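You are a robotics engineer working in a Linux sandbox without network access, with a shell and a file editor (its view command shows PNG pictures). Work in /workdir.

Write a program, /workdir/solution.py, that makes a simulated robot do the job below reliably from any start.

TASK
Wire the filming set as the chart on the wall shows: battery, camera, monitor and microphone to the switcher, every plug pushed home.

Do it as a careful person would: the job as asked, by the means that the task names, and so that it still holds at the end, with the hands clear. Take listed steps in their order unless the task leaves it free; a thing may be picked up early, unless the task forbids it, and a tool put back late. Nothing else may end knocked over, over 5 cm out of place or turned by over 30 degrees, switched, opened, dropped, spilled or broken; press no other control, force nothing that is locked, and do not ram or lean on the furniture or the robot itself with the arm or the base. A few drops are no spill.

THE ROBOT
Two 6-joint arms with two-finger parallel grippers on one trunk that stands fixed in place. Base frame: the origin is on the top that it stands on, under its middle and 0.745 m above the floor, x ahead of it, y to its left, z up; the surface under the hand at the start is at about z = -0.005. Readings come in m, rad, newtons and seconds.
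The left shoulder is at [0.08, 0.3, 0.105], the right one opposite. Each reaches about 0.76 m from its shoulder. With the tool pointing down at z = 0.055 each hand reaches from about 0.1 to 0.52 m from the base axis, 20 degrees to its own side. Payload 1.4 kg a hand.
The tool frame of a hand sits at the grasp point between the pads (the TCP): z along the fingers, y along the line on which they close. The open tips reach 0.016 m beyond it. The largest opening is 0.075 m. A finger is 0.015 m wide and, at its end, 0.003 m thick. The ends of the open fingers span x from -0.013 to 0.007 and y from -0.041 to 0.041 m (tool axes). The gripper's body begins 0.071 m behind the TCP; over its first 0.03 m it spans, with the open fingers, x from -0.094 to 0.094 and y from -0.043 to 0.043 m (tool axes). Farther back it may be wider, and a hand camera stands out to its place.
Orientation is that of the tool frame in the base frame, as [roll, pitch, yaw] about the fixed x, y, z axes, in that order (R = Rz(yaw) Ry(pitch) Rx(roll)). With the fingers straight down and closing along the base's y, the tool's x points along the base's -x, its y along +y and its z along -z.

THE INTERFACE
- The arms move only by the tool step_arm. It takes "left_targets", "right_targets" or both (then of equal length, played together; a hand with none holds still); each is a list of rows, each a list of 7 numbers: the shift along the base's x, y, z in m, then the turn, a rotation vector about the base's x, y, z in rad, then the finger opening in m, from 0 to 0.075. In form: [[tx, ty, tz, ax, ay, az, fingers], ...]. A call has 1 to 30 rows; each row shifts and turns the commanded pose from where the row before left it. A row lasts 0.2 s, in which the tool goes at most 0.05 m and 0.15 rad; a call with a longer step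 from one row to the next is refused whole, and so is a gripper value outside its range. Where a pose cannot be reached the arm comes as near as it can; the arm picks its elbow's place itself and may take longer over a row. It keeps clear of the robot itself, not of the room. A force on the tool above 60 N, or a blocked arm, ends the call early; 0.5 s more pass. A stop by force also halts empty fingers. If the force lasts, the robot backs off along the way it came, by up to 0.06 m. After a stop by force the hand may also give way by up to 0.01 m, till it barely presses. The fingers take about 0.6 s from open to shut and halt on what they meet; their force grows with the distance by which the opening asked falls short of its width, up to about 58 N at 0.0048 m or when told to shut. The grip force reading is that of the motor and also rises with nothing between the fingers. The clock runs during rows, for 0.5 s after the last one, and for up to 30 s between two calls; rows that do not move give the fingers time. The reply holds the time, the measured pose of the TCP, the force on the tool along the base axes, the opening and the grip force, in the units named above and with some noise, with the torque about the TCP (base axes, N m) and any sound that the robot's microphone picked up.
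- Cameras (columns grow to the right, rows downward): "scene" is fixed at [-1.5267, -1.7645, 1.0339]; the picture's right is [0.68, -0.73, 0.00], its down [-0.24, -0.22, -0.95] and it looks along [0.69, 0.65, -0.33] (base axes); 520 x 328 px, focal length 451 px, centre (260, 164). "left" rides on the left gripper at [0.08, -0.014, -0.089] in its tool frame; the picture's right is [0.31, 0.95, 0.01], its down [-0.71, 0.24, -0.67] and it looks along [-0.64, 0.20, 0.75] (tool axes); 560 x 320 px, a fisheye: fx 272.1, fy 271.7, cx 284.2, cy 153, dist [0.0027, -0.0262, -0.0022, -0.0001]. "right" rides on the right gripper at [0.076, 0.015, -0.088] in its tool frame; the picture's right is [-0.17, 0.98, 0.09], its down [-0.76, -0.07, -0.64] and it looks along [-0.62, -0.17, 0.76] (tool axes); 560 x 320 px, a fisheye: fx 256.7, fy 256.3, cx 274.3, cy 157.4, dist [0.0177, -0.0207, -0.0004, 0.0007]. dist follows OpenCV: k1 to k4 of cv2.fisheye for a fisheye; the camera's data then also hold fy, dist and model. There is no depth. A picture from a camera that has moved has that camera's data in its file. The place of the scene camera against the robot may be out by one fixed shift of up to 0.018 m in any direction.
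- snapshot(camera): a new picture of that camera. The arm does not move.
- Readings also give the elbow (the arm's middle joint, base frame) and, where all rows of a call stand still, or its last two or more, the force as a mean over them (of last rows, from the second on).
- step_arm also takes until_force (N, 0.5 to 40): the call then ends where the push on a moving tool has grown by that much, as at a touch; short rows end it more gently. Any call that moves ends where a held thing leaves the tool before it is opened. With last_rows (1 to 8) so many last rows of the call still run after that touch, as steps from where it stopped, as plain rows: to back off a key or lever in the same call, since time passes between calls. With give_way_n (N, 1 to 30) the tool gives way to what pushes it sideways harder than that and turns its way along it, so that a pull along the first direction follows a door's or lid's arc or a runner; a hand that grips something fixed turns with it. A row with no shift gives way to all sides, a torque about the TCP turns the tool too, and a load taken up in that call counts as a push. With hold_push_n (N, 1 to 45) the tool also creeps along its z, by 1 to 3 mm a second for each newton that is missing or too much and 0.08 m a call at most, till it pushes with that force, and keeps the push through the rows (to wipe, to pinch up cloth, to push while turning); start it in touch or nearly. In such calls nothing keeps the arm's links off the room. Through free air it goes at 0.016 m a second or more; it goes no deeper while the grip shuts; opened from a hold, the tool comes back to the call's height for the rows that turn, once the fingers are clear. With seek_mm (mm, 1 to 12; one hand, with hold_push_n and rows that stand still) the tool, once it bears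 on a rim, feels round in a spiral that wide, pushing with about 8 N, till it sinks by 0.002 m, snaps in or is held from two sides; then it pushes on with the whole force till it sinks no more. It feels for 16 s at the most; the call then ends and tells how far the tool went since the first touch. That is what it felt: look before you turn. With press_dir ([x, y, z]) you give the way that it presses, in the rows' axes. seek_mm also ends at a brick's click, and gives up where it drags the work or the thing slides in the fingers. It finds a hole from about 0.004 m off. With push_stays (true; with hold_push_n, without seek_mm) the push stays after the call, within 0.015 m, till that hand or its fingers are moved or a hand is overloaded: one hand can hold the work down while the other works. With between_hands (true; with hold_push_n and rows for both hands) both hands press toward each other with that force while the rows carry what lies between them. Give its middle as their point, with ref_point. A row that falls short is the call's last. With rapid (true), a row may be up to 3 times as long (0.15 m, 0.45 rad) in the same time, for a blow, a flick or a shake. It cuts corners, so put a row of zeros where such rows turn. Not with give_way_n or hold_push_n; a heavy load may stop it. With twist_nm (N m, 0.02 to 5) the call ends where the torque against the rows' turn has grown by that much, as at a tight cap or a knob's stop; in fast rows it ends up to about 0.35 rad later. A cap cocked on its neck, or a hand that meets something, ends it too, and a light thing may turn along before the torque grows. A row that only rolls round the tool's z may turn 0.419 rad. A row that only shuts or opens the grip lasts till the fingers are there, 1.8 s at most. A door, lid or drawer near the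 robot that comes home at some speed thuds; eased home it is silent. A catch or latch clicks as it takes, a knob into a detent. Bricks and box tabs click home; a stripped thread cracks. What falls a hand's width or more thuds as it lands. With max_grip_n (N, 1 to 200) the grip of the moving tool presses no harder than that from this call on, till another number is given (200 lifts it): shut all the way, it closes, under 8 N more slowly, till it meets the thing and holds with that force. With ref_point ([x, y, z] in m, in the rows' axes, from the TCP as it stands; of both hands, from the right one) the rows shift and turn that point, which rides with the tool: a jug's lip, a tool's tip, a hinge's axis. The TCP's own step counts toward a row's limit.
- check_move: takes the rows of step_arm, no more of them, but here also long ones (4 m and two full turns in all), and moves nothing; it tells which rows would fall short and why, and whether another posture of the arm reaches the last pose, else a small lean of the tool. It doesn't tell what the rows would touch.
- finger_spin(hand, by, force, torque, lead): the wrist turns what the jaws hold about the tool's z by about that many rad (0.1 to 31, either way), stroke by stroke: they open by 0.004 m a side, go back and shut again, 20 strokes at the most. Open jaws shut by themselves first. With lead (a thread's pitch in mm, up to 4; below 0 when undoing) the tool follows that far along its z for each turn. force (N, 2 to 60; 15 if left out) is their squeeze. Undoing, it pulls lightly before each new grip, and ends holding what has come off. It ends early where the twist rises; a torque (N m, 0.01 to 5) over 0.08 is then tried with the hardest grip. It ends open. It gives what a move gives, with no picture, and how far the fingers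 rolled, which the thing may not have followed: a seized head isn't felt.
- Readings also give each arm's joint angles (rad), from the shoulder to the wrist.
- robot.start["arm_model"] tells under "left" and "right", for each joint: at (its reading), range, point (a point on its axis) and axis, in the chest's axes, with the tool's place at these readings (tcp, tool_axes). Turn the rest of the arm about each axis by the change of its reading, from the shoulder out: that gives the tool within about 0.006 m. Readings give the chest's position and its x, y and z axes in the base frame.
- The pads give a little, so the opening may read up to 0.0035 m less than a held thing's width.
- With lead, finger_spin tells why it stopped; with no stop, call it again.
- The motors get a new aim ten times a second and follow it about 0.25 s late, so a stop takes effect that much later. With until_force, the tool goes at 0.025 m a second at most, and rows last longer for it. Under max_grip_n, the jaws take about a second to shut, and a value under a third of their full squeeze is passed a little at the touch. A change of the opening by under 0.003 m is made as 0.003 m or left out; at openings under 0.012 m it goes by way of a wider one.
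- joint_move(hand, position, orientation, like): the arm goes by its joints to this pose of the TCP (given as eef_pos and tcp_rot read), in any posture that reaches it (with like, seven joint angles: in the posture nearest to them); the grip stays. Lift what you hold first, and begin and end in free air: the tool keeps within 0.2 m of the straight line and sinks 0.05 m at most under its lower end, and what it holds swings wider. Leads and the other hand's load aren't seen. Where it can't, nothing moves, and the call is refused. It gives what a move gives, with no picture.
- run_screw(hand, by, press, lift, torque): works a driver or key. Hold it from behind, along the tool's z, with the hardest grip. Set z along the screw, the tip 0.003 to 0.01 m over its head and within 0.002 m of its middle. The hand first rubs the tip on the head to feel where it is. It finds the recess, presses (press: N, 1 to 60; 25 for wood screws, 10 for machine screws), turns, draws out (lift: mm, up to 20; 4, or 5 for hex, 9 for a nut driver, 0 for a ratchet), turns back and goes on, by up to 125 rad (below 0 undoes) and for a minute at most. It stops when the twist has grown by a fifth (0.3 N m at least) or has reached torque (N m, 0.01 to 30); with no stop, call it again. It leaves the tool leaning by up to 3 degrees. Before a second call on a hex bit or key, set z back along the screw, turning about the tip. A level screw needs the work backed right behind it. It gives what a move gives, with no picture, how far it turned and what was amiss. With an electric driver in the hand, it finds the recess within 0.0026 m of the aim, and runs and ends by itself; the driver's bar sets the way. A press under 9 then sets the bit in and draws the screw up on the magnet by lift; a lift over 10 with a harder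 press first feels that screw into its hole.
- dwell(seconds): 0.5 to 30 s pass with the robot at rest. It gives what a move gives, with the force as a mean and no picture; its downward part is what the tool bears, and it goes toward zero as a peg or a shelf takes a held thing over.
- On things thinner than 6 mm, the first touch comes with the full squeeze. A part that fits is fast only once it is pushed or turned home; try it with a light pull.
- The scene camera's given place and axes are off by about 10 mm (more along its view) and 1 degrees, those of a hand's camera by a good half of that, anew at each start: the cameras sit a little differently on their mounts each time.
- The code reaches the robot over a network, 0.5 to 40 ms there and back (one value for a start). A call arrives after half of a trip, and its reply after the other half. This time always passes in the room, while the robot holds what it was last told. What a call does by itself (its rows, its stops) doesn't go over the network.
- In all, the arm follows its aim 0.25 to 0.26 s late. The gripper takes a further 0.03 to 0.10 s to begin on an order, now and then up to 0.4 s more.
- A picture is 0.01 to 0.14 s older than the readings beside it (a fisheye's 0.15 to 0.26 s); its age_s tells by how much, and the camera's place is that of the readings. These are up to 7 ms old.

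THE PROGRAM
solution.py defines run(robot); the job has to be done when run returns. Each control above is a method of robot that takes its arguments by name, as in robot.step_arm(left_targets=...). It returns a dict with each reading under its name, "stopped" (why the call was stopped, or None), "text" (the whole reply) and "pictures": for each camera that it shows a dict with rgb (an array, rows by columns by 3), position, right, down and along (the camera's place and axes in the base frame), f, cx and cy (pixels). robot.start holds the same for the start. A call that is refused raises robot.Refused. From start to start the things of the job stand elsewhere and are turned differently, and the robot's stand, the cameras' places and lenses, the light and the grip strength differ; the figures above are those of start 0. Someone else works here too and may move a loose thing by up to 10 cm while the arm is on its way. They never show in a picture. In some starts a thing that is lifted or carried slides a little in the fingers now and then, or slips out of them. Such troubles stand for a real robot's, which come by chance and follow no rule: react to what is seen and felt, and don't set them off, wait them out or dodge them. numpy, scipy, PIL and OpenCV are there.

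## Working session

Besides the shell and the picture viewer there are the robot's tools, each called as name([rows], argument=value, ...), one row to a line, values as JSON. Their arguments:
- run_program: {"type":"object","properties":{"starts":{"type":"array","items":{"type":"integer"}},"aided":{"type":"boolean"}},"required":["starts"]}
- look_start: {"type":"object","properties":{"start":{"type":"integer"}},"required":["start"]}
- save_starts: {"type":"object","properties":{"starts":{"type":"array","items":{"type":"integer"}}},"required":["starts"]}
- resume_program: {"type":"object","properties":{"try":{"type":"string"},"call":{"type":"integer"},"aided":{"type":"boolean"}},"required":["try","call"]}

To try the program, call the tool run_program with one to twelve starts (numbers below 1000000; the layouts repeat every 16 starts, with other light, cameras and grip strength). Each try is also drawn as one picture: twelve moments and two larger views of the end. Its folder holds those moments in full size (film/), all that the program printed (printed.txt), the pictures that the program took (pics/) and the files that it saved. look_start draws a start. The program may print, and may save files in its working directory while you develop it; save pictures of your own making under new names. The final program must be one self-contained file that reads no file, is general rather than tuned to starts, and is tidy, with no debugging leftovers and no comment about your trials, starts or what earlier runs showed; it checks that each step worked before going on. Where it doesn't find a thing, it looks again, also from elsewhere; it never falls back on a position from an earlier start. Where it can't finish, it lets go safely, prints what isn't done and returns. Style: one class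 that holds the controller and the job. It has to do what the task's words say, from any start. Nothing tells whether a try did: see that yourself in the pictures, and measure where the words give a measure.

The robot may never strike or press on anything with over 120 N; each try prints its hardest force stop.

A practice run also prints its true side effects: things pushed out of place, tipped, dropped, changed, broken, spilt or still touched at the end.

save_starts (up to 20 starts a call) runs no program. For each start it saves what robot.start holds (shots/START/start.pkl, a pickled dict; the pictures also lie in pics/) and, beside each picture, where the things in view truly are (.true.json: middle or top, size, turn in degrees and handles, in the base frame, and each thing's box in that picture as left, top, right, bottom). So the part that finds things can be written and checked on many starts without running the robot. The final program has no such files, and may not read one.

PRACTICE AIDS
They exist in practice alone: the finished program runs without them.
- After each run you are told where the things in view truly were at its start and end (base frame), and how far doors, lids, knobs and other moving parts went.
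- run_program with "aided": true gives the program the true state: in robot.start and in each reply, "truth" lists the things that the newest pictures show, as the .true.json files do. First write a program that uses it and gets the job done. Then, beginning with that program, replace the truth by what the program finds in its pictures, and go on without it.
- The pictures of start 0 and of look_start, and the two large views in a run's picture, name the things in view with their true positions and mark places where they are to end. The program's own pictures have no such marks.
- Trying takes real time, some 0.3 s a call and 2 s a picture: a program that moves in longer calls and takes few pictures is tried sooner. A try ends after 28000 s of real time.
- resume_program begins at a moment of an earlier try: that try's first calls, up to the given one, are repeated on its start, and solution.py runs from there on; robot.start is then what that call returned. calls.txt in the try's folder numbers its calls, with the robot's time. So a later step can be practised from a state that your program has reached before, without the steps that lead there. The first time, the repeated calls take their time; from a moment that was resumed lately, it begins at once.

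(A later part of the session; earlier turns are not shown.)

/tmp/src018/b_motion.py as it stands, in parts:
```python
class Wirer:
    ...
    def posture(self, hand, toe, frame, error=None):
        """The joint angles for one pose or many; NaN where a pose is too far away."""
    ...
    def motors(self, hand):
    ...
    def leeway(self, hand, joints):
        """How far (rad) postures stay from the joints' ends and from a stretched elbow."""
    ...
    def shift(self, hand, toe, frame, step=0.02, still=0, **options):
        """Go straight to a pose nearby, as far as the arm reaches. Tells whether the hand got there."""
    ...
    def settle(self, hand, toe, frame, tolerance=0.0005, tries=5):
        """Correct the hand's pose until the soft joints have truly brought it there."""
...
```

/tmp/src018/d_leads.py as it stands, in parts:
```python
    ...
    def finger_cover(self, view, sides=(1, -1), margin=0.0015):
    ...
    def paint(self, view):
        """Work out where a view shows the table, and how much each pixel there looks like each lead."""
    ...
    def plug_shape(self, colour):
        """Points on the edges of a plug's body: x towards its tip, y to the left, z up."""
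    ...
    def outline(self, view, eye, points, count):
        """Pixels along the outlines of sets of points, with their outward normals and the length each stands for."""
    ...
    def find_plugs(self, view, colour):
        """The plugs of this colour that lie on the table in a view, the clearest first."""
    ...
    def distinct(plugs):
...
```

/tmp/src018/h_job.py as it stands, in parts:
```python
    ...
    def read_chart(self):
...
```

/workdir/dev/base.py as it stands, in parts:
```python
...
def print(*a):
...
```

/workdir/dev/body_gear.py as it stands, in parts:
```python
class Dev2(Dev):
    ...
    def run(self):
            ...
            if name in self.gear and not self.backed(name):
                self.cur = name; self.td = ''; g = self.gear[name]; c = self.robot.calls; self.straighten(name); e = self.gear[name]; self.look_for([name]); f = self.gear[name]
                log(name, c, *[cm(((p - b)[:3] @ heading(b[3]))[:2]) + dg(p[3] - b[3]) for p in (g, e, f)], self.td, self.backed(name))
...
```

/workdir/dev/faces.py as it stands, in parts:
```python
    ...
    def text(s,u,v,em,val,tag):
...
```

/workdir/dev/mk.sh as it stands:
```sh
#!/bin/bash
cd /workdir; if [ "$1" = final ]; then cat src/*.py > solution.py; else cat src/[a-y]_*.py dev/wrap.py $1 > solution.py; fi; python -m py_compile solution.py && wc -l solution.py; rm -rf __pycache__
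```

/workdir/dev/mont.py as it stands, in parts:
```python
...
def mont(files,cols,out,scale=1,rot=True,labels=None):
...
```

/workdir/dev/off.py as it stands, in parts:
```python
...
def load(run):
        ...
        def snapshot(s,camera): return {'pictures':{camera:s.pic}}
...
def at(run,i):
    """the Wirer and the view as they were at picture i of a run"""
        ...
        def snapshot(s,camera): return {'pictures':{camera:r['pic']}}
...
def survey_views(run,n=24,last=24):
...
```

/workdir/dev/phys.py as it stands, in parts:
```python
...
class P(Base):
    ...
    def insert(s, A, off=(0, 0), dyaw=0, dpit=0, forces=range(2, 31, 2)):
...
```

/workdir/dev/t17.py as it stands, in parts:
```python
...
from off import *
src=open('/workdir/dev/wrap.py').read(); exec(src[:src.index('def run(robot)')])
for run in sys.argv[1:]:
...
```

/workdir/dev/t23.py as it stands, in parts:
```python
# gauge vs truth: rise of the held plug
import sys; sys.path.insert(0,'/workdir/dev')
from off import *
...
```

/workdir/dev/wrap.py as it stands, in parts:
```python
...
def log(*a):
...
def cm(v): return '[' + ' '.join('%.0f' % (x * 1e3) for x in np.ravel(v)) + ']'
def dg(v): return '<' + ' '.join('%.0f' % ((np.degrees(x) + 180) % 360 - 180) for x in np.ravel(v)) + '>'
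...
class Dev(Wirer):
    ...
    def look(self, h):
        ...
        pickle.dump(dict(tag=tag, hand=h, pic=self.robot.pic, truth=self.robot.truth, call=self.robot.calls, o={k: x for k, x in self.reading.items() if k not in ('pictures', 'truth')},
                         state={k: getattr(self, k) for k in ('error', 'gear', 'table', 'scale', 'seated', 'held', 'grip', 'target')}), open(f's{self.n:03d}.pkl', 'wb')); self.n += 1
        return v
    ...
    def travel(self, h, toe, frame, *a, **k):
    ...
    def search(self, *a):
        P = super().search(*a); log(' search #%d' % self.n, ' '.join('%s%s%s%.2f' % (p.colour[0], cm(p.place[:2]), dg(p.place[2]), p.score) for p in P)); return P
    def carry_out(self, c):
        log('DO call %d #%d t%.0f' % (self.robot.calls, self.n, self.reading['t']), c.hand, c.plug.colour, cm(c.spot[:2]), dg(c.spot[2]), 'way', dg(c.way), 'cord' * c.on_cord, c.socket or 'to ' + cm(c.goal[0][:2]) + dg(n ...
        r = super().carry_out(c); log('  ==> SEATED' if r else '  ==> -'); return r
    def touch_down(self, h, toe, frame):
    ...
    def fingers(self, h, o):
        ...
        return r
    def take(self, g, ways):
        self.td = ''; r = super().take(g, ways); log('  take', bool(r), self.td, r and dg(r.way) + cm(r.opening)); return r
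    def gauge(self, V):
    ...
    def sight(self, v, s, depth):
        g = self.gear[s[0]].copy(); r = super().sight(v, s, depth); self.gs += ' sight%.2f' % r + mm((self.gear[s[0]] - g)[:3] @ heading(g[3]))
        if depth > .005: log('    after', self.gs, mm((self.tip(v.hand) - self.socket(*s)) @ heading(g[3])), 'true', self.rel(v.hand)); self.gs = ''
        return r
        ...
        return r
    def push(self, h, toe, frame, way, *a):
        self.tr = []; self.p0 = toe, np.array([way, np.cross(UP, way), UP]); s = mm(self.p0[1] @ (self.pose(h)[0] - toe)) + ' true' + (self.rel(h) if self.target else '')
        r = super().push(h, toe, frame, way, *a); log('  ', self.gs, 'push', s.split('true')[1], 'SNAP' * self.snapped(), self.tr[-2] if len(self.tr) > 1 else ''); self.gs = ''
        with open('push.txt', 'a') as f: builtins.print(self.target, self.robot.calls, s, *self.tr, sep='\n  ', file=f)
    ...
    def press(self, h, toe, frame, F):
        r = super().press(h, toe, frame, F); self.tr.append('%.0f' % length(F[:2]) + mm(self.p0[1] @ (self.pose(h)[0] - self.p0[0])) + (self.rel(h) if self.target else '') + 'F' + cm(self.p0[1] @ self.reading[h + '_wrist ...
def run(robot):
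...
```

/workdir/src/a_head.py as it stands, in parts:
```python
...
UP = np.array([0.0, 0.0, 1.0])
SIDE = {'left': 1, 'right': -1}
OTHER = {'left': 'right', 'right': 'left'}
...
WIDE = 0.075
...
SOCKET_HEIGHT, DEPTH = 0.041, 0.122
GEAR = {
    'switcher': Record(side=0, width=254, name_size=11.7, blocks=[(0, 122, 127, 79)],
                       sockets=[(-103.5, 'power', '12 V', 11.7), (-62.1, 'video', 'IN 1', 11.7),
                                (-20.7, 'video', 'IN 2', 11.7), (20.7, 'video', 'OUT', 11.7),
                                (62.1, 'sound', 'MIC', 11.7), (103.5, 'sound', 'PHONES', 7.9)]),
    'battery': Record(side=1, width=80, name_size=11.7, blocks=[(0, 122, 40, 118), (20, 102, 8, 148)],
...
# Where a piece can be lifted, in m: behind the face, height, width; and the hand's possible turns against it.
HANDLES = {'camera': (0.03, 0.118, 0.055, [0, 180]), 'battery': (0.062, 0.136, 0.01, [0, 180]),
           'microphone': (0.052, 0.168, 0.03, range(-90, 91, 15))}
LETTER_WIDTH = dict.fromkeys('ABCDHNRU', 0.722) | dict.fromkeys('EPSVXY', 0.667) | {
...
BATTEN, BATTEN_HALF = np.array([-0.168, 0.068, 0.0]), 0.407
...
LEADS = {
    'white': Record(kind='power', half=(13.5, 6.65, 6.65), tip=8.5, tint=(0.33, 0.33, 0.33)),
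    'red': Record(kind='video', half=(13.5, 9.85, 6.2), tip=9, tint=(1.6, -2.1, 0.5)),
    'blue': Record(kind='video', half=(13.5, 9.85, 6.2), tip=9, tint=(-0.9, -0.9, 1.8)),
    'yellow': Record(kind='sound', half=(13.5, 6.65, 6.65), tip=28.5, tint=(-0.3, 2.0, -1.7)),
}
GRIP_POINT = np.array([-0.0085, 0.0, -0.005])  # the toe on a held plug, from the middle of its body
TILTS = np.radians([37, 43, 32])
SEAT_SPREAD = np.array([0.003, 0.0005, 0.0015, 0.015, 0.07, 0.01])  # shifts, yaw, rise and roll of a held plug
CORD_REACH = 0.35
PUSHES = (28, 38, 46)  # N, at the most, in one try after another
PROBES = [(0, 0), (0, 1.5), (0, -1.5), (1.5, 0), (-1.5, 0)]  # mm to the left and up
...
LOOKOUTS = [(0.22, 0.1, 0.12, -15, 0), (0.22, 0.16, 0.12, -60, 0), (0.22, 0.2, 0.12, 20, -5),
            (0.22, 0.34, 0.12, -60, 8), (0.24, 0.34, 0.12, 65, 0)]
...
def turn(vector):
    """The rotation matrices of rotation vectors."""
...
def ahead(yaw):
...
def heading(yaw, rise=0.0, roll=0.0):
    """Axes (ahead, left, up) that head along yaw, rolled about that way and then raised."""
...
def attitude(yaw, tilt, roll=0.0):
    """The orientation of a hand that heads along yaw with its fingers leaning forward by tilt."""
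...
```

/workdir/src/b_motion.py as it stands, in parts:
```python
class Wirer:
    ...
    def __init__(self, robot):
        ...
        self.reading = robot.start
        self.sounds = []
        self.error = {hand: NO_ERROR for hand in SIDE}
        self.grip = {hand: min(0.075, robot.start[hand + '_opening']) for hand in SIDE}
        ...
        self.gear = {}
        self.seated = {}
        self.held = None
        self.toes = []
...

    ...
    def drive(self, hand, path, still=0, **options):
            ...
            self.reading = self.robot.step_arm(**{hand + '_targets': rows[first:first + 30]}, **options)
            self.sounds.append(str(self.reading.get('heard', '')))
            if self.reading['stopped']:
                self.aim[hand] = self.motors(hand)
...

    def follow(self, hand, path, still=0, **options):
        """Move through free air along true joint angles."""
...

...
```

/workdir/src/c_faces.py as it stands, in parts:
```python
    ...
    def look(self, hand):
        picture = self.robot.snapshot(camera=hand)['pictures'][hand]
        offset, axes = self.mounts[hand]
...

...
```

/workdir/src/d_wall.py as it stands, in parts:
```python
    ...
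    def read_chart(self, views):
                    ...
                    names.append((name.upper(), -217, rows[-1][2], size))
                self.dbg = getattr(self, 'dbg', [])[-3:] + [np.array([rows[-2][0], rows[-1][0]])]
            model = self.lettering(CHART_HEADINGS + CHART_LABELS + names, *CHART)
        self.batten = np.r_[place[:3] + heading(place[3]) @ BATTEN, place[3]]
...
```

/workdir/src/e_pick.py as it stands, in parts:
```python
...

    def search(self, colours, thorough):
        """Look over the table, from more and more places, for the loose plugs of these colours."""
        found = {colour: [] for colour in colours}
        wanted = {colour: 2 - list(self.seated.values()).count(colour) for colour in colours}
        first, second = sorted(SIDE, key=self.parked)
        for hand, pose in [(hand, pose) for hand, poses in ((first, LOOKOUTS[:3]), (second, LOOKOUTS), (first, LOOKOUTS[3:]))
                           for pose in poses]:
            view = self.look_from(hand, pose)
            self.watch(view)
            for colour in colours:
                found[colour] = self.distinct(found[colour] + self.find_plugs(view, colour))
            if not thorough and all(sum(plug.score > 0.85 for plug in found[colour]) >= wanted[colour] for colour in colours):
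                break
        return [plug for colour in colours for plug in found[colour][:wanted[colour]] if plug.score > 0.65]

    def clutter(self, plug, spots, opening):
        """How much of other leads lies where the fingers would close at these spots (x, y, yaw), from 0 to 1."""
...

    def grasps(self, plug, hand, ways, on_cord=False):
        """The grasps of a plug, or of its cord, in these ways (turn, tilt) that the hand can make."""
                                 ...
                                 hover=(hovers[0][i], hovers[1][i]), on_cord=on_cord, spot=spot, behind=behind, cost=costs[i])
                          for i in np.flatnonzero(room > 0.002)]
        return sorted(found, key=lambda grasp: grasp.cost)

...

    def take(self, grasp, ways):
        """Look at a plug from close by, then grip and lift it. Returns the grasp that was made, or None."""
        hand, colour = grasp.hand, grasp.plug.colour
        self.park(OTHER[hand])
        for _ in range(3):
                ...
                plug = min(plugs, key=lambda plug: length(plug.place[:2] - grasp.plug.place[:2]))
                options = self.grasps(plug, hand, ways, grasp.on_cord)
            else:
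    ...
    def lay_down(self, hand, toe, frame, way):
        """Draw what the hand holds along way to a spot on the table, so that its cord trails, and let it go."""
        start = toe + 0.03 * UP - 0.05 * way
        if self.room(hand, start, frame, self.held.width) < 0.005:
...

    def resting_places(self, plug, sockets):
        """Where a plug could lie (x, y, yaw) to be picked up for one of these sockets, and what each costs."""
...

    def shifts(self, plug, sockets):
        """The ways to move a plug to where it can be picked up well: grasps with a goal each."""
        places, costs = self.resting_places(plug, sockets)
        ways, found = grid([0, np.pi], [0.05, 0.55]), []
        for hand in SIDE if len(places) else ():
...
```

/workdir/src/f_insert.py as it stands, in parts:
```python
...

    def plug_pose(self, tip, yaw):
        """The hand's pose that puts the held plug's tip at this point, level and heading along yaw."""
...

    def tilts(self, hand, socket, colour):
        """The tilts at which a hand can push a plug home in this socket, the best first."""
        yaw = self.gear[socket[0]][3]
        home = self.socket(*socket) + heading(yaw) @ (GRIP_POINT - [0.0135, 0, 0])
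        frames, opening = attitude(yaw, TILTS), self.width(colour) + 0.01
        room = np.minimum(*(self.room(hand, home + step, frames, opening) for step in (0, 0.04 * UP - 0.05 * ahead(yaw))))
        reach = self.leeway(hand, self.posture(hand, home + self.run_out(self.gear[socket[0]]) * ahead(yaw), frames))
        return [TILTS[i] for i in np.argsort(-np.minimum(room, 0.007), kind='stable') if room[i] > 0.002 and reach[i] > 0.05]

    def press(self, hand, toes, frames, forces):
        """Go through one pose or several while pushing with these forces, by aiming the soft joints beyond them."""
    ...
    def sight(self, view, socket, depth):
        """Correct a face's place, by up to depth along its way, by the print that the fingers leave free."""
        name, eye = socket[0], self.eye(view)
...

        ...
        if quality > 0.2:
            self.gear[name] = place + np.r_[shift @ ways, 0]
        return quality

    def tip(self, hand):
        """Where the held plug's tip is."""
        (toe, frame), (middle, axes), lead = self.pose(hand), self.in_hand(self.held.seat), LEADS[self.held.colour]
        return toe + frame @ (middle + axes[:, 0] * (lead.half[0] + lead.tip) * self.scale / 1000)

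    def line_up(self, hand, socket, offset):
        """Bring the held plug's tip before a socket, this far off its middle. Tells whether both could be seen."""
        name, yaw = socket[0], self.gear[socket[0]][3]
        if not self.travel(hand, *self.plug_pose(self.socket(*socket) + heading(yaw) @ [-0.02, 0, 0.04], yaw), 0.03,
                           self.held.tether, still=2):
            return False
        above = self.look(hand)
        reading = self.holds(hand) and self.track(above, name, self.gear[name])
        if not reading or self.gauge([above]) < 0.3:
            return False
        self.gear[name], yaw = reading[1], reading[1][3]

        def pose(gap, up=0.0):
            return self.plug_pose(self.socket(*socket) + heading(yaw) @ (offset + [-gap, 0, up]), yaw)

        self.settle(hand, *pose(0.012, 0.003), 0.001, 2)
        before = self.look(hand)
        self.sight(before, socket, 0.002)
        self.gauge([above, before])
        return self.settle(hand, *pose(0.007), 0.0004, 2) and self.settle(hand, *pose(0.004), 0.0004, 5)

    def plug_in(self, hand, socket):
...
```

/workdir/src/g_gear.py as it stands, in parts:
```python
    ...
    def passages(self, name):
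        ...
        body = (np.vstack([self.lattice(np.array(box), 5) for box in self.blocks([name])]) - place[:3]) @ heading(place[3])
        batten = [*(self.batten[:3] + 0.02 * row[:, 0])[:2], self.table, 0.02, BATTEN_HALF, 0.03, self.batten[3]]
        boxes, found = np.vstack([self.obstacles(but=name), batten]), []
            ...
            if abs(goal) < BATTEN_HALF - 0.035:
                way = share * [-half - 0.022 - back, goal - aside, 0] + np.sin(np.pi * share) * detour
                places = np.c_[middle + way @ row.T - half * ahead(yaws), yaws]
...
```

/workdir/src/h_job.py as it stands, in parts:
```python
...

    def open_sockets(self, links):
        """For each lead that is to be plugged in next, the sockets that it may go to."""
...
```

```bash
cd /workdir; cat > dev/ed.py <<'EOF'
import glob,re
FILES=lambda: sorted(glob.glob('/workdir/src/*.py'))
def sub(*pairs,f=None):
    """replace unique strings in whichever src file holds them; warns and goes on"""
    for a,b in zip(pairs[::2],pairs[1::2]):
        hits=[(g,open(g).read()) for g in ([f] if f else FILES())]; n=sum(s.count(a) for _,s in hits)
        if n!=1: print('!! SUB',n,repr(a[:70])); continue
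        for g,s in hits:
            if a in s: open(g,'w').write(s.replace(a,b))
def wrap(*pairs): sub(*pairs,f='/workdir/dev/wrap.py')
def method(name,text):
    """replace a whole method (with its decorator) in whichever src file holds it"""
    for f in FILES():
        s=open(f).read(); m=re.search(r'(    @\w+\n)?    def '+name+r'\(.*?(?=\n    (def |@|# ---)|\Z)',s,re.S)
        if m:
            open(f,'w').write(s[:m.start()]+text.strip('\n')+'\n'*bool(text)+s[m.end()+(not text):]); return
    print('!! METHOD',name)
EOF
cat > /tmp/e.py <<'EOF'
import sys; sys.path.insert(0,'/workdir/dev')
from ed import *
sub("(0.03, 0.118, 0.055,","(0.03, 0.118, 0.058,","(0.062, 0.136, 0.01,","(0.062, 0.136, 0.011,","(0.052, 0.168, 0.03,","(0.052, 0.168, 0.035,",
"TILTS = np.radians([37, 43, 32])","TILTS = np.radians([37, 43, 32, 48])\nSTANDOFF = 0.038  # how far short of home a plug is first brought",
"PUSHES = (28, 38, 46)  # N, at the most, in one try after another","""STEADY_PUSH = 20  # N; the arm bears more than this only briefly
PUSHES = (40, 48)  # N, at the most, in one try after another
WIGGLE = 0.035 * np.array([[0, 0, 0], [0, 1, 0], [0, -1, 0], [0, 0, 1], [0, 0, -1], [0, 0, 0], [0, 0, 0]])""",
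"        self.sounds = []\n","        self.snaps = self.pops = 0\n",
"        self.seated = {}\n","        self.batten = None\n        self.seated = {}\n        self.stuck = set()\n",
"""            self.sounds.append(str(self.reading.get('heard', '')))
""","""            self.listen(self.reading)
""","""    def follow(self""",'''    def listen(self, reply):
        """Count the sounds of plugs that snap home and that pop out."""
        self.snaps += str(reply.get('heard')).count('snap')
        self.pops += str(reply.get('heard')).count('pop')
        return reply

    def follow(self''',"picture = self.robot.snapshot(camera=hand)['pictures'][hand]","picture = self.listen(self.robot.snapshot(camera=hand))['pictures'][hand]")
method('snapped','')
method('tilts','''
    def tilts(self, hand, socket, colour):
        """The tilts at which a hand can push a plug home in this socket, the best first."""
        place = self.gear[socket[0]]
        home = self.socket(*socket) + heading(place[3]) @ (GRIP_POINT - [0.0135, 0, 0])
        frames, opening, way = attitude(place[3], TILTS), self.width(colour) + 0.01, ahead(place[3])
        room = np.minimum(self.room(hand, home, frames, opening), self.room(hand, home + 0.04 * UP - STANDOFF * way, frames, opening) + 0.002)
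        reach = self.leeway(hand, self.posture(hand, home + min(0.08, self.run_out(place)) * way, frames))
        return [TILTS[i] for i in np.argsort(-np.minimum(room, 0.007), kind='stable') if room[i] > 0.002 and reach[i] > 0.05]
''')
method('push','''
    def push(self, hand, socket, toe, frame, most):
        """Push the held plug in, ever harder while nothing yields, up to a force. Tells whether it snapped home."""
        place, snaps, force = self.gear[socket[0]], self.snaps, 2
        yaw, left = place[3], min(0.1, self.run_out(place)) + self.pin() + 0.03
        self.aim[hand] = self.motors(hand)
        while force <= most and left > 0 and self.holds(hand) and self.snaps == snaps:
            frames, forces = frame, [force]
            if force > STEADY_PUSH:
                frames, forces = turn(WIGGLE @ heading(-yaw)) @ frame, [force] * (len(WIGGLE) - 1) + [STEADY_PUSH]
            if not self.press(hand, toe + 0.0005 * ahead(yaw), frames, np.outer(forces, ahead(yaw) - 0.12 * UP)):
                break
            gone, aside, _ = (self.pose(hand)[0] - toe) @ heading(yaw)
            aside -= np.clip(aside, -0.003, 0.003)
            swivel = -aside / (DEPTH + 0.02)  # gear that squares itself on the batten turns about its rear
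            toe, frame, yaw = toe + heading(yaw) @ [gone, aside, 0], turn(swivel * UP) @ frame, yaw + swivel
            force += (gone < 0.002) * (2 if force < STEADY_PUSH else 4)
            left -= gone
        self.press(hand, *self.pose(hand), 0 * UP)
        self.gear[socket[0]] = np.r_[place[:3], yaw]
        self.gear[socket[0]][:2] += (self.tip(hand) - (self.snaps > snaps) * self.pin() * ahead(yaw) - self.socket(*socket))[:2]
        return self.snaps > snaps
''')
method('plug_pose','''
    def pin(self):
        """The length of the held plug's metal tip."""
        return LEADS[self.held.colour].tip * self.scale / 1000

    def plug_pose(self, socket, offset):
        """The hand's pose that lines the held plug up with a socket, its tip so far in, to the left and up."""
        (middle, axes), way = self.in_hand(self.held.seat), heading(self.gear[socket[0]][3])
        nose = LEADS[self.held.colour].half[0] * self.scale / 1000 + self.pin()
        return self.socket(*socket) + way @ (np.subtract(offset, [nose, 0, 0]) - middle @ axes), way @ axes.T
''')
method('tip','''
    def tip(self, hand):
        """Where the held plug's tip is."""
        (toe, frame), (middle, axes) = self.pose(hand), self.in_hand(self.held.seat)
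        return toe + frame @ (middle + axes[:, 0] * (LEADS[self.held.colour].half[0] * self.scale / 1000 + self.pin()))
''')
method('line_up','''
    def line_up(self, hand, socket, offset):
        """Bring the held plug's tip before a socket, this far off its middle. Tells whether both could be seen."""
        name = socket[0]
        if not (self.travel(hand, *self.plug_pose(socket, [self.pin() - STANDOFF, 0, 0.04]), 0.03, self.held.tether, still=2)
                and self.holds(hand)):
            return False
        above = self.look(hand)
        if reading := self.track(above, name, self.gear[name]):
            self.gear[name] = reading[1]
        if self.gauge([above]) < 0.3 or not (reading or self.sight(above, socket, 0.006)):
            return False
        if self.room(hand, *self.plug_pose(socket, [self.pin(), 0, 0]), self.held.width) < -0.003:
            return False
        self.settle(hand, *self.plug_pose(socket, offset + [-0.01, 0, 0.003]), 0.001, 2)
        before = self.look(hand)
        self.sight(before, socket, 0.002)
        self.gauge([above, before])
        return (self.settle(hand, *self.plug_pose(socket, offset + [-0.007, 0, 0]), 0.0004, 2)
                and self.settle(hand, *self.plug_pose(socket, offset + [-0.004, 0, 0]), 0.0004, 5))
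''')
method('plug_in','''
    def draw_back(self, hand, socket):
        """Draw the held plug back from a socket. Tells whether it came free."""
        (toe, frame), way, back = self.pose(hand), ahead(self.gear[socket[0]][3]), self.pin() + 0.012
        self.shift(hand, toe - back * way, frame, 0.008, still=2)
        self.gear[socket[0]][:2] += (self.tip(hand) + 0.007 * way - self.socket(*socket))[:2]
        self.sight(self.look(hand), socket, back - 0.004)
        return (self.socket(*socket) - self.tip(hand)) @ way > 0.005 or not self.holds(hand)

    def plug_in(self, hand, socket):
        """Push the held plug into a socket, trying round the spot where the socket shows. Tells whether it is in."""
        for aside, up in PROBES:
            offset = np.array([0, aside, up]) / 1000
            if not self.line_up(hand, socket, offset):
                break
            if not self.push(hand, socket, *self.plug_pose(socket, offset), PUSHES[0]):
                if self.draw_back(hand, socket):
                    continue
                if not self.push(hand, socket, *self.pose(hand), PUSHES[1]):
                    self.stuck.add(socket)
            self.seated[socket] = self.held.colour
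            self.let_go(hand)
            return True
        return False

    def press_home(self, socket):
        """Grip a plug in its socket and push it, or find it gone. Tells whether it had been short of home."""
        colour = self.seated.pop(socket)
        for hand in sorted(SIDE, key=lambda hand: -SIDE[hand] * self.socket(*socket)[1]):
            for tilt in self.tilts(hand, socket, colour):
                self.park(OTHER[hand])
                self.held = Record(colour=colour, width=self.width(colour), tilt=tilt, seat=np.zeros(6))
                self.grip[hand] = self.held.width + 0.014
                if self.travel(hand, *self.plug_pose(socket, [self.pin() - 0.02, 0, 0.04]), still=2):
                    self.watch(self.look(hand))
                    self.settle(hand, *self.plug_pose(socket, [self.pin() - 0.005, 0, 0.018]), 0.001, 3)
                    self.settle(hand, *self.plug_pose(socket, [self.pin() - 0.005, 0, 0]), 0.001, 3)
                    self.fingers(hand, 0)
                    gone = not self.holds(hand)
                    amiss = gone or self.push(hand, socket, *self.pose(hand), PUSHES[socket in self.stuck])
                    self.let_go(hand)
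                    self.watch(self.look(hand))
                    self.seated |= {} if gone else {socket: colour}
                    self.stuck -= {socket} if amiss else set()
                    return amiss
        self.seated[socket] = colour
        return False
''')
method('search','''
    def search(self, colours, thorough):
        """Look over the table, from more and more places, for the loose plugs of these colours. Also returns the views."""
        found, views = {colour: [] for colour in colours}, []
        wanted = {colour: 2 - list(self.seated.values()).count(colour) for colour in colours}
        first, second = sorted(SIDE, key=self.parked)
        for hand, pose in [(hand, pose) for hand, poses in ((first, LOOKOUTS[:3]), (second, LOOKOUTS), (first, LOOKOUTS[3:]))
                           for pose in poses]:
            views.append(self.look_from(hand, pose))
            self.watch(views[-1])
            for colour in colours:
                found[colour] = self.distinct(found[colour] + self.find_plugs(views[-1], colour))
            if not thorough and all(sum(plug.score > 0.85 for plug in found[colour]) >= wanted[colour] for colour in colours):
                break
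        return {colour: [plug for plug in found[colour][:wanted[colour]] if plug.score > 0.65] for colour in colours}, views
''')
sub("def grasps(self, plug, hand, ways, on_cord=False):","def grasps(self, plug, hand, ways, on_cord=False, margin=0.005):","room > 0.002)]","room > margin)]",
"options = self.grasps(plug, hand, ways, grasp.on_cord)","options = self.grasps(plug, hand, way + grid([0, -0.15, 0.15, -0.3, 0.3], [0]), grasp.on_cord, 0.001)",
"def take(self, grasp, ways):","def take(self, grasp):","hand, colour = grasp.hand, grasp.plug.colour\n        self.park","hand, colour, way = grasp.hand, grasp.plug.colour, grasp.way\n        self.park",
"start = toe + 0.03 * UP - 0.05 * way","start = toe + 0.03 * UP - 0.06 * way")
method('resting_places','''
    def resting_places(self, plug, socket, side):
        """Where a plug that points to one side could lie (x, y, yaw) to be picked up for a socket, and what each costs."""
        x, y, twist = grid(np.arange(0.18, 0.43, 0.03), np.arange(-0.45, 0.451, 0.03), [-0.5, 0, 0.5]).T
        points, anchor = np.c_[x, y, np.full(len(x), self.table)], self.anchor(plug.colour)
        if anchor:
            pull = points - anchor[0] + 0.16 * ahead(anchor[1])
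            span = length(points - self.tether(plug.colour)[0])
            costs = np.where(span < CORD_REACH - 0.02, 12 * np.abs(span - 0.3), np.inf)
        else:
            pull = points - np.r_[plug.cord[:15][-1, :2], self.table]
            costs = 15 * np.maximum(0.2 - length(pull), 0) + 2 * length(points[:, :2] - plug.place[:2])
        places = np.c_[x, y, np.arctan2(pull[:, 1], pull[:, 0]) + twist]
        good = (np.isfinite(costs) & (side * np.sin(places[:, 2] - twist) > 0.25)
                & (np.abs((points - self.batten[:3]) @ ahead(self.batten[3] + np.pi / 2)) < BATTEN_HALF - 0.02))
        places, points, twist, costs, room = places[good], points[good], twist[good], costs[good], np.zeros(good.sum())
        if not good.any():
            return places, costs
        for hand in SIDE:
            for tilt in self.tilts(hand, socket, plug.colour)[:1]:
                room = np.maximum(room, np.min([self.room(hand, points, attitude(places[:, 2] + stray, tilt), 0.04)
                                                for stray in (-0.35, 0.35, -twist)], 0))
        costs += np.where(room > 0.01, 0.03 / np.maximum(room, 0.01), np.inf) + np.abs(twist) + 3 * self.clutter(plug, places, 0.06)
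        costs += 1 - self.sample(plug.view.bare, self.project(plug.view, self.eye(plug.view), points))
        return places[np.isfinite(costs)], costs[np.isfinite(costs)]
''')
sub("def shifts(self, plug, sockets):","def shifts(self, plug, socket, side):","self.resting_places(plug, sockets)\n","self.resting_places(plug, socket, side)\n")
method('straighten','''
    def litter(self, views, place):
        """How much of the leads lies where a piece of gear would stand, from 0 to 1."""
        floor = grid(np.arange(-0.002, 0.06, 0.004), np.arange(-0.044, 0.045, 0.004), [0.005 - SOCKET_HEIGHT])
        points, seen, covered = place[:3] + self.scale * floor @ heading(-place[3]), 0.5, 0
        for view in views:
            pixels = self.project(view, self.eye(view), points)
            covered, seen = covered + self.sample(sum(self.paint(view).values()), pixels), seen + self.sample(view.bare, pixels)
        return np.sort(covered / seen)[-6:].mean()

    def stands(self, name, views):
        """The best way to stand a piece of gear square before the batten, as a list of one or none."""
        found = []
        for rank, places in enumerate(self.passages(name)[:40]):
            cost, hand, toes, frames = self.holds_on(name, places)
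            if np.isfinite(cost) and self.litter(views, places[-1]) < 0.4:
                found.append(Record(name=name, hand=hand, toes=toes, frames=frames, place=places[-1], cost=cost + 0.01 * rank))
        return sorted(found, key=lambda stand: stand.cost)[:1]

    def straighten(self, stand):
        """Lift a piece of gear by its top and set it down at its new stand."""
        hand, toes, frames = stand.hand, stand.toes, stand.frames
        self.park(OTHER[hand])
        self.grip[hand] = WIDE
        if not self.travel(hand, toes[0] - 0.06 * frames[0, :, 2] + 0.02 * UP, frames[0]):
            return
        if self.settle(hand, toes[0], frames[0], 0.002, 3) and abs(self.fingers(hand, 0) - HANDLES[stand.name][2]) < 0.008:
            for weight in range(4, 19, 2):
                if not self.press(hand, toes[0] + 0.006 * UP, frames[0], weight * UP) or self.pose(hand)[0][2] > toes[0, 2] + 0.005:
                    break
            if self.press(hand, toes + 0.016 * UP, frames, weight * UP):
                self.press(hand, toes[-1] + np.outer([0.008, 0.002, 0, 0], UP), frames[-1], np.outer([1, 1, 0.5, 0], weight * UP))
                self.gear[stand.name] = stand.place
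        self.press(hand, *self.pose(hand), 0 * UP)
        self.fingers(hand, WIDE)
        toe, frame = self.pose(hand)
        self.shift(hand, toe - 0.06 * frame[:, 2] + 0.02 * UP, frame, step=0.012, still=2)
''')
s=open('src/h_job.py').read(); s=s[:s.index('    def open_sockets')]+'''    def open_links(self, links):
        """For each lead that isn't wired yet, the links that it may make."""
        found = {}
        for colour, lead in LEADS.items():
            for link in links:
                ends = {self.seated.get(socket) for socket in link}
                if (ends == {colour, None} or ends == {None} and colour not in self.seated.values()
                        and GEAR[link[0][0]].sockets[0][1] == lead.kind):
                    found.setdefault(colour, []).append(link)
        return found

    def choices(self, plugs, link):
        """What could be done next with a lead's loose plugs: grasps that lead to a socket, or to a better place."""
        sockets, choices = sorted(link, key=lambda socket: self.socket(*socket)[1]), []
        lefts = [plug.place[1] + 0.15 * np.sin(plug.place[2]) for plug in plugs]
        for plug, left in zip(plugs, lefts):
            # The left end goes to the left socket, so that the stiff cord is never doubled back.
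            end = int(left > (np.mean(lefts) if len(plugs) > 1 else self.gear['switcher'][1]))
            end = 1 - end if sockets[end] in self.seated else end
            socket, grasps = sockets[end], []
            for hand in SIDE:
                for tilt in self.tilts(hand, socket, plug.colour)[:1]:
                    grasps += self.grasps(plug, hand, grid([0, -0.15, 0.15], [tilt]))[:1]
            for grasp in grasps:
                grasp.socket, grasp.way = socket, grasp.way * [0, 1]
            for grasp in self.shifts(plug, socket, 2 * end - 1):
                grasp.socket, grasp.cost = None, grasp.cost + 1
                grasps.append(grasp)
            for grasp in grasps:
                grasp.cost += 2 * length(self.socket(*socket)[:2] - plug.place[:2]) + 2 * (not self.backed(socket[0]))
                if not self.anchor(plug.colour):
                    # Leads near the gear go first, before others are looped over them; and their outer ends first.
                    behind = np.mean([(self.batten[:2] - other.place[:2]) @ ahead(self.batten[3])[:2] for other in plugs])
                    grasp.cost += 15 * behind + 5 * (socket != link[0])
            choices += grasps
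        return choices

    def carry_out(self, choice):
        """Pick a plug up and take it to its socket or its new place."""
        hand, grasp = choice.hand, self.take(choice)
        if grasp and not choice.socket:
            self.lay_down(hand, *choice.goal)
        elif grasp and not self.plug_in(hand, choice.socket):
            self.lay_down(hand, grasp.toe, grasp.frame, ahead(grasp.spot[2]))

    def check_seats(self):
        """After a plug was heard to pop out, try the seated ones till it is found; the other end of the last lead first."""
        for socket in sorted(self.seated, key=lambda socket: self.seated[socket] != self.held.colour):
            if self.pops > 0:
                self.pops -= self.press_home(socket)
        self.pops = 0

    def wire(self, links):
        """Do the most promising thing, again and again, till all links are made or nothing helps."""
        tried, fruitless, most = Counter(), 0, 0
        while (leads := self.open_links(links)) and fruitless < 12:
            begun = {colour: leads[colour] for colour in leads if self.anchor(colour)}
            leads = begun if begun and fruitless < 6 else leads
            plugs, views = self.search(leads, fruitless % 4 == 3)
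            crooked = [name for name in HANDLES if name in self.gear and not self.backed(name) and tried[name] < 3
                       and name not in (socket[0] for socket in self.seated)]
            if stand := next((stand for name in crooked for stand in self.stands(name, views)), None):
                tried[stand.name] += 1
                self.straighten(stand)
                continue
            choices = [choice for colour in leads for link in leads[colour] for choice in self.choices(plugs[colour], link)]
            for choice in choices:
                choice.key = choice.hand, choice.plug.colour, choice.socket, choice.on_cord, most
            if choices:
                choice = min(choices, key=lambda choice: choice.cost + 1.5 * tried[choice.key])
                tried[choice.key] += 1
                self.carry_out(choice)
                self.check_seats()
            fruitless, most = (fruitless + 1) * (len(self.seated) <= most), max(most, len(self.seated))

    def run(self):
        chart = self.read_chart(self.survey())
        links = [((name, GEAR[name].sockets[0][2]), ('switcher', label)) for name, label in chart.items() if name in self.gear]
        self.wire(links)
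        for socket in list(self.stuck):
            self.press_home(socket)
        for hand in SIDE:
            self.park(hand)
        for socket in sum(links, ()):
            if socket not in self.seated or socket in self.stuck:
                print('Not plugged in: %s, %s' % socket)
'''
open('src/h_job.py','w').write(s)
wrap("'grip', 'target')","'grip', 'target', 'batten', 'stuck')",
"""p.score) for p in P)); return P""",
"""p.score) for p in sum(P[0].values(), []))); return P
    def straighten(self, s):
        b = self.batten; self.td = ''; self.tr = []; self.p0 = np.zeros(3), np.eye(3); g = self.gear[s.name]; super().straighten(s); log('DO STAND', s.name, *[cm(((p - b)[:3] @ heading(b[3]))[:2]) + dg(p[3] - b[3]) for p in (g, self.gear[s.name])], self.td)
    def press_home(self, s):
        self.target = s; self.td = self.gs = ''; r = super().press_home(s); self.target = None; log('  PRESS_HOME #%d' % self.n, s, r, self.td); return r""",
"r = super().carry_out(c); log('  ==> SEATED' if r else '  ==> -'); return r","super().carry_out(c); log('  ==> STUCK' if c.socket in self.stuck else '  ==> SEATED' if c.socket in self.seated else '  ==> -')",
"def take(self, g, ways):","def take(self, g):","super().take(g, ways)","super().take(g)",
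"' sight%.2f' % r","' sight%d' % r","if depth > .005:","if depth > .01:",
"def push(self, h, toe, frame, way, *a):\n        self.tr = [];","def push(self, h, so, toe, frame, *a):\n        way = ahead(self.gear[so[0]][3]); self.tr = [];","super().push(h, toe, frame, way, *a)","super().push(h, so, toe, frame, *a)","'SNAP' * self.snapped()","'SNAP' * r","length(F[:2])","length(np.atleast_2d(F)[0, :2])")
sub("""shift @ ways, 0]
        return quality
""","""shift @ ways, 0]
        return quality > 0.2
""","by the print that the fingers leave free.","by the print that the fingers leave free, if it shows.",
"                self.dbg = getattr(self, 'dbg', [])[-3:] + [np.array([rows[-2][0], rows[-1][0]])]\n","")
EOF
python /tmp/e.py; dev/mk.sh
cat > dev/t24.py <<'EOF'
# overlay of the gauge: t24.py "[(run,i),..]" [refit]
import sys; sys.path.insert(0,'/workdir/dev')
from off import *
from mont import mont
I=[];L=[]
for run,i in eval(sys.argv[1]):
    w,v=at(run,i); w.held.seat=np.zeros(6); q=w.gauge([v]); m,a=w.in_hand(w.held.seat); e=w.eye_on_hand(v.hand); S=w.plug_shape(w.held.colour); c=w.project(v,e,m).astype(int); Z=3
    im=cv2.resize(np.uint8(255*(v.rgb[c[1]-60:c[1]+60,c[0]-55:c[0]+55,::-1]/255)**.75),None,fx=Z,fy=Z,interpolation=cv2.INTER_CUBIC)
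    for P in (S,S[S[:,0]<0]):
        for p in w.outline(v,e,m+P@a.T,2)[0].reshape(-1,2): cv2.circle(im,tuple(np.int32((p-c+[55.5,60.5])*Z)),1,(0,255,0),-1)
    I.append(im); L.append('%s %d %.2f %.0f'%(run[9:],i,q,np.degrees(w.held.seat[4])))
mont(I,5,'/workdir/view/a.png',1,labels=L)
EOF
python dev/t24.py "[('019_start2',28),('019_start2',29),('019_start2',54),('019_start0',89),('019_start0',76)]"
```

```text
1501 solution.py
```

View /workdir/view/a.png

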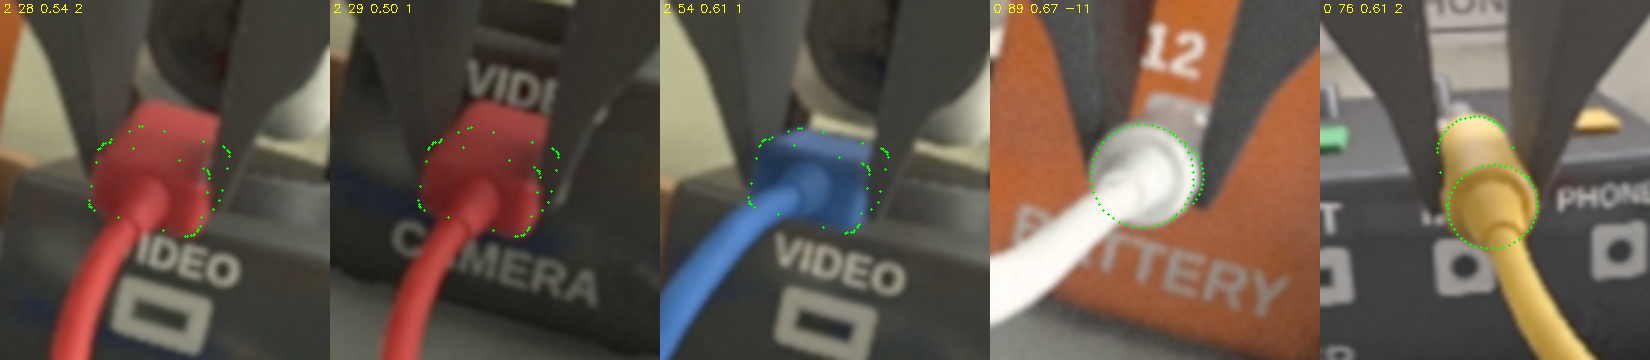

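```bash
cd /workdir; cat > /tmp/e.py <<'EOF'
import sys; sys.path.insert(0,'/workdir/dev')
from ed import *
method('gauge','''
    def gauge(self, views, P=(30, 12, 0.5, 0.3, 0.004)):
        """Fit the held plug's seat in the fingers to its outline and the rim of its rear end."""
        colour, eye = self.held.colour, self.eye_on_hand(views[0].hand)
        shape, clear = self.plug_shape(colour), 1 - np.float32(self.finger_cover(views[0], [np.sign(eye[0][1])], -0.0003))
        tones = np.dstack([view.grey if colour == 'white' else view.rgb @ np.float32(LEADS[colour].tint) for view in views])
        lights = np.dstack([view.rgb.max(2) for view in views])

        def score(seats):
            middles, axes = self.in_hand(seats)
            total = -P[4] * np.minimum(length(seats / SEAT_SPREAD) ** 2, 8 + length(seats / SLIP_SPREAD) ** 2)
            for points, image, weight in ((shape, tones, 1 - P[3]), (shape[shape[:, 0] < 0], lights, P[3])):
                pixels, normals, spans = self.outline(views[0], eye, middles[:, None] + points @ np.swapaxes(axes, 1, 2), 5)
                step = self.sample(image, pixels - normals) - self.sample(image, pixels + normals)
                edge = np.mean(step / np.hypot(step, P[0]) if image is tones else np.abs(step) / np.hypot(step, P[1]), -1)
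                seen = self.sample(clear, pixels - 1.5 * normals)
                total += weight * np.average(np.mean(edge * seen + P[2] * (1 - seen), 2), 1, spans[..., 0])
            return total

        quality, self.held.seat = max((climb(score, self.held.seat, 2 * spread, rounds=16) for spread in (SEAT_SPREAD, SLIP_SPREAD)),
                                      key=lambda found: found[0])
        return quality
''')
sub("CORD_REACH =","SLIP_SPREAD = np.array([0.004, 0.0005, 0.003, 0.015, 0.22, 0.01])  # the same after it has slipped\nCORD_REACH =")
EOF
python /tmp/e.py
cat > dev/t23.py <<'EOF'
# gauge vs truth
import sys; sys.path.insert(0,'/workdir/dev')
from off import *
np.set_printoptions(precision=1)
S=[]
for run in sorted(sum((glob.glob('/workdir/runs/'+p+'*') for p in sys.argv[1].split(',')),[])):
    run=run.split('/')[-1]; last=None
    for i,f in enumerate(sorted(glob.glob(f'/workdir/runs/{run}/s[0-9]*.pkl'))):
        r=pickle.load(open(f,'rb'))
        if r['tag']!='line_up': last=None; continue
        w,v=at(run,i); T=[t for t in r['truth'] if t['name']==w.held.colour+' plug']; toe,R=w.pose(v.hand)
        if T and last: S.append((run,i,w,[last,v],min(T,key=lambda t:length(np.array(t['centre'])-toe))))
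        last=None if last else v
for P in eval(sys.argv[2]):
    E=[]
    for run,i,w,V,t in S:
        w.held.seat=np.zeros(6); q=w.gauge(V,*[P][:P is not None]); toe,R=w.pose(V[1].hand); m,a=w.in_hand(w.held.seat); a=R@a; yaw=np.arctan2(a[1,0],a[0,0])
        E.append([*((toe+R@m-t['centre'])@heading(yaw)*1e3),np.degrees(np.arcsin(a[2,0]))-(t['tilt']-90),q*100])
    E=np.array(E); print(P,len(E),'mean',E.mean(0),'sd',E.std(0),'minq %.0f'%E[:,4].min(),[(S[j][0][1:3]+S[j][0][8:],S[j][1],S[j][2].held.colour[0],round(E[j,3])) for j in np.argsort(-abs(E[:,3]))[:4]])
EOF
export OMP_NUM_THREADS=1; python dev/t23.py 018,019 "[(30,12,.5,.3,.004),(30,12,.7,.3,.004),(60,12,.5,.3,.004)]" & python dev/t23.py 018,019 "[(30,6,.7,.3,.004),(30,12,.7,.15,.004),(60,12,.6,.3,.002)]"; wait
```

```text
(30, 12, 0.5, 0.3, 0.004) 28 mean [-1.5  0.1 -1.4  0.3 67.7] sd [3.7 1.7 1.7 3.  5.3] minq 54 [('19t0', 89, 'w', -13), ('19t10', 43, 'r', 7), ('19t10', 132, 'y', 3), ('19t2', 32, 'r', 2)]
(30, 12, 0.7, 0.3, 0.004) 28 mean [-1.8  0.1 -1.3  0.3 71. ] sd [3.6 1.7 1.7 3.3 5.1] minq 56 [('19t0', 89, 'w', -14), ('19t10', 43, 'r', 7), ('19t2', 29, 'r', 3), ('19t10', 132, 'y', 2)]
(60, 12, 0.5, 0.3, 0.004) 28 mean [-1.7  0.1 -1.2  0.5 57.9] sd [3.8 1.7 1.6 1.5 5.4] minq 44 [('19t10', 43, 'r', -4), ('19t10', 132, 'y', 3), ('19t2', 29, 'r', 3), ('19t3', 76, 'y', -2)]
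(30, 6, 0.7, 0.3, 0.004) 28 mean [-1.7  0.1 -1.3  0.3 74. ] sd [3.7 1.7 1.6 1.6 4.7] minq 60 [('19t10', 43, 'r', -4), ('19t2', 29, 'r', 3), ('19t2', 32, 'r', 3), ('19t10', 132, 'y', 3)]
(30, 12, 0.7, 0.15, 0.004) 28 mean [-1.9  0.  -1.1  0.5 70.3] sd [3.5 1.7 1.6 1.7 5.3] minq 54 [('19t10', 43, 'r', 6), ('19t10', 132, 'y', 3), ('19t6', 59, 'r', 2), ('19t2', 29, 'r', 2)]
(60, 12, 0.6, 0.3, 0.002) 28 mean [-1.5  0.1 -1.2  1.  61.1] sd [3.8 1.7 1.6 1.8 5. ] minq 49 [('19t10', 43, 'r', 7), ('19t2', 29, 'r', 4), ('19t10', 132, 'y', 3), ('19t2', 41, 'r', 2)]
```

```bash
cd /workdir; cat > /tmp/e.py <<'EOF'
import sys; sys.path.insert(0,'/workdir/dev')
from ed import *
sub("views, P=(30, 12, 0.5, 0.3, 0.004)):","views):","-P[4] *","-0.004 *","1 - P[3])","0.75)","lights, P[3])","lights, 0.25)","step, P[0])","step, 50)","step, P[1])","step, 8)","P[2] * (1 - seen)","0.6 * (1 - seen)")
EOF
python /tmp/e.py; python dev/t23.py 018,019 "[None]"; grep -n "half - 0.0\|self.batten\[:3\] + 0.0" src/g_gear.py; python - <<'EOF'
import sys; sys.path.insert(0,'/workdir/dev')
from ed import *
sub("[-half - 0.022 - back,","[-half - 0.012 - back,","batten = [*(self.batten[:3] + 0.02 * row[:, 0])[:2]","batten = [*(self.batten[:3] + 0.03 * row[:, 0])[:2]")
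EOF
dev/mk.sh
cat > /tmp/t.py <<'EOF'
import sys; sys.path.insert(0,'/workdir/dev')
from off import *
run='019_start0'; w,V=survey_views(run,23,25); chart=w.read_chart(V)
links = [((name, GEAR[name].sockets[0][2]), ('switcher', label)) for name, label in chart.items()]
VV=[at(run,i)[1] for i in range(23,30)]; print([v.tag for v in VV]); t=time.time()
for n in HANDLES: print(n,w.backed(n),[(s.hand,s.cost,w.litter(VV,s.place)) for s in w.stands(n,VV)],time.time()-t)
for c,L in w.open_links(links).items():
    P=w.distinct(sum((w.find_plugs(v,c) for v in VV),[]))[:2]
    for l in L:
        for g in sorted(w.choices(P,l),key=lambda g:g.cost)[:2]: print(c,l[0][0],g.hand,g.plug.place,g.socket or g.goal[0],'%.1f'%g.cost,'%.0f'%(time.time()-t))
EOF
python /tmp/t.py
```

```text
None 28 mean [-1.7  0.1 -1.2  0.3 63.3] sd [3.8 1.7 1.6 1.5 5.2] minq 49 [('19t10', 43, 'r', -4), ('19t2', 29, 'r', 3), ('19t10', 132, 'y', 3), ('19t2', 32, 'r', 3)]
20:        batten = [*(self.batten[:3] + 0.02 * row[:, 0])[:2], self.table, 0.02, BATTEN_HALF, 0.03, self.batten[3]]
28:                way = share * [-half - 0.022 - back, goal - aside, 0] + np.sin(np.pi * share) * detour
1503 solution.pyTraceback (most recent call last):
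  File "/tmp/t.py", line 5, in <module>
    VV=[at(run,i)[1] for i in range(23,30)]; print([v.tag for v in VV]); t=time.time()
                                                    ^^^^^
AttributeError: 'types.SimpleNamespace' object has no attribute 'tag'
```

```bash
cd /workdir; sed -i 's/print(\[v.tag for v in VV\]); //' /tmp/t.py; OMP_NUM_THREADS=1 python /tmp/t.py
```

```text
camera True [] 2.958859920501709
battery False [('left', np.float64(0.7617993877991494), np.float32(0.0))] 4.493380308151245
microphone False [('right', np.float64(0.9774126693735983), np.float32(0.0))] 7.9097936153411865
white battery right [ 0.21 -0.29 -1.94] [ 0.21 -0.36 -0.01] 13.6 10
white battery right [ 0.21 -0.29 -1.94] [ 0.21 -0.36 -0.01] 13.7 10
red camera left [0.38 0.33 0.91] ('camera', 'VIDEO') 4.8 10
red camera left [0.38 0.33 0.91] [ 0.3   0.39 -0.01] 7.0 10
red monitor left [ 0.23 -0.08 -1.92] ('monitor', 'VIDEO') 4.8 11
red monitor left [ 0.23 -0.08 -1.92] [ 0.21 -0.12 -0.01] 6.2 11
blue camera right [ 0.32 -0.21  4.8 ] [ 0.27 -0.24 -0.01] 11.0 11
blue camera left [0.43 0.21 1.23] [ 0.34  0.3  -0.01] 11.3 11
blue monitor left [ 0.32 -0.21  4.8 ] ('monitor', 'VIDEO') 3.2 12
blue monitor right [ 0.32 -0.21  4.8 ] [ 0.27 -0.24 -0.01] 5.6 12
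yellow microphone left [ 0.13 -0.15  4.61] [ 0.27 -0.24 -0.01] 11.2 13
yellow microphone right [ 0.13 -0.15  4.61] [ 0.21 -0.36 -0.01] 11.7 13
```

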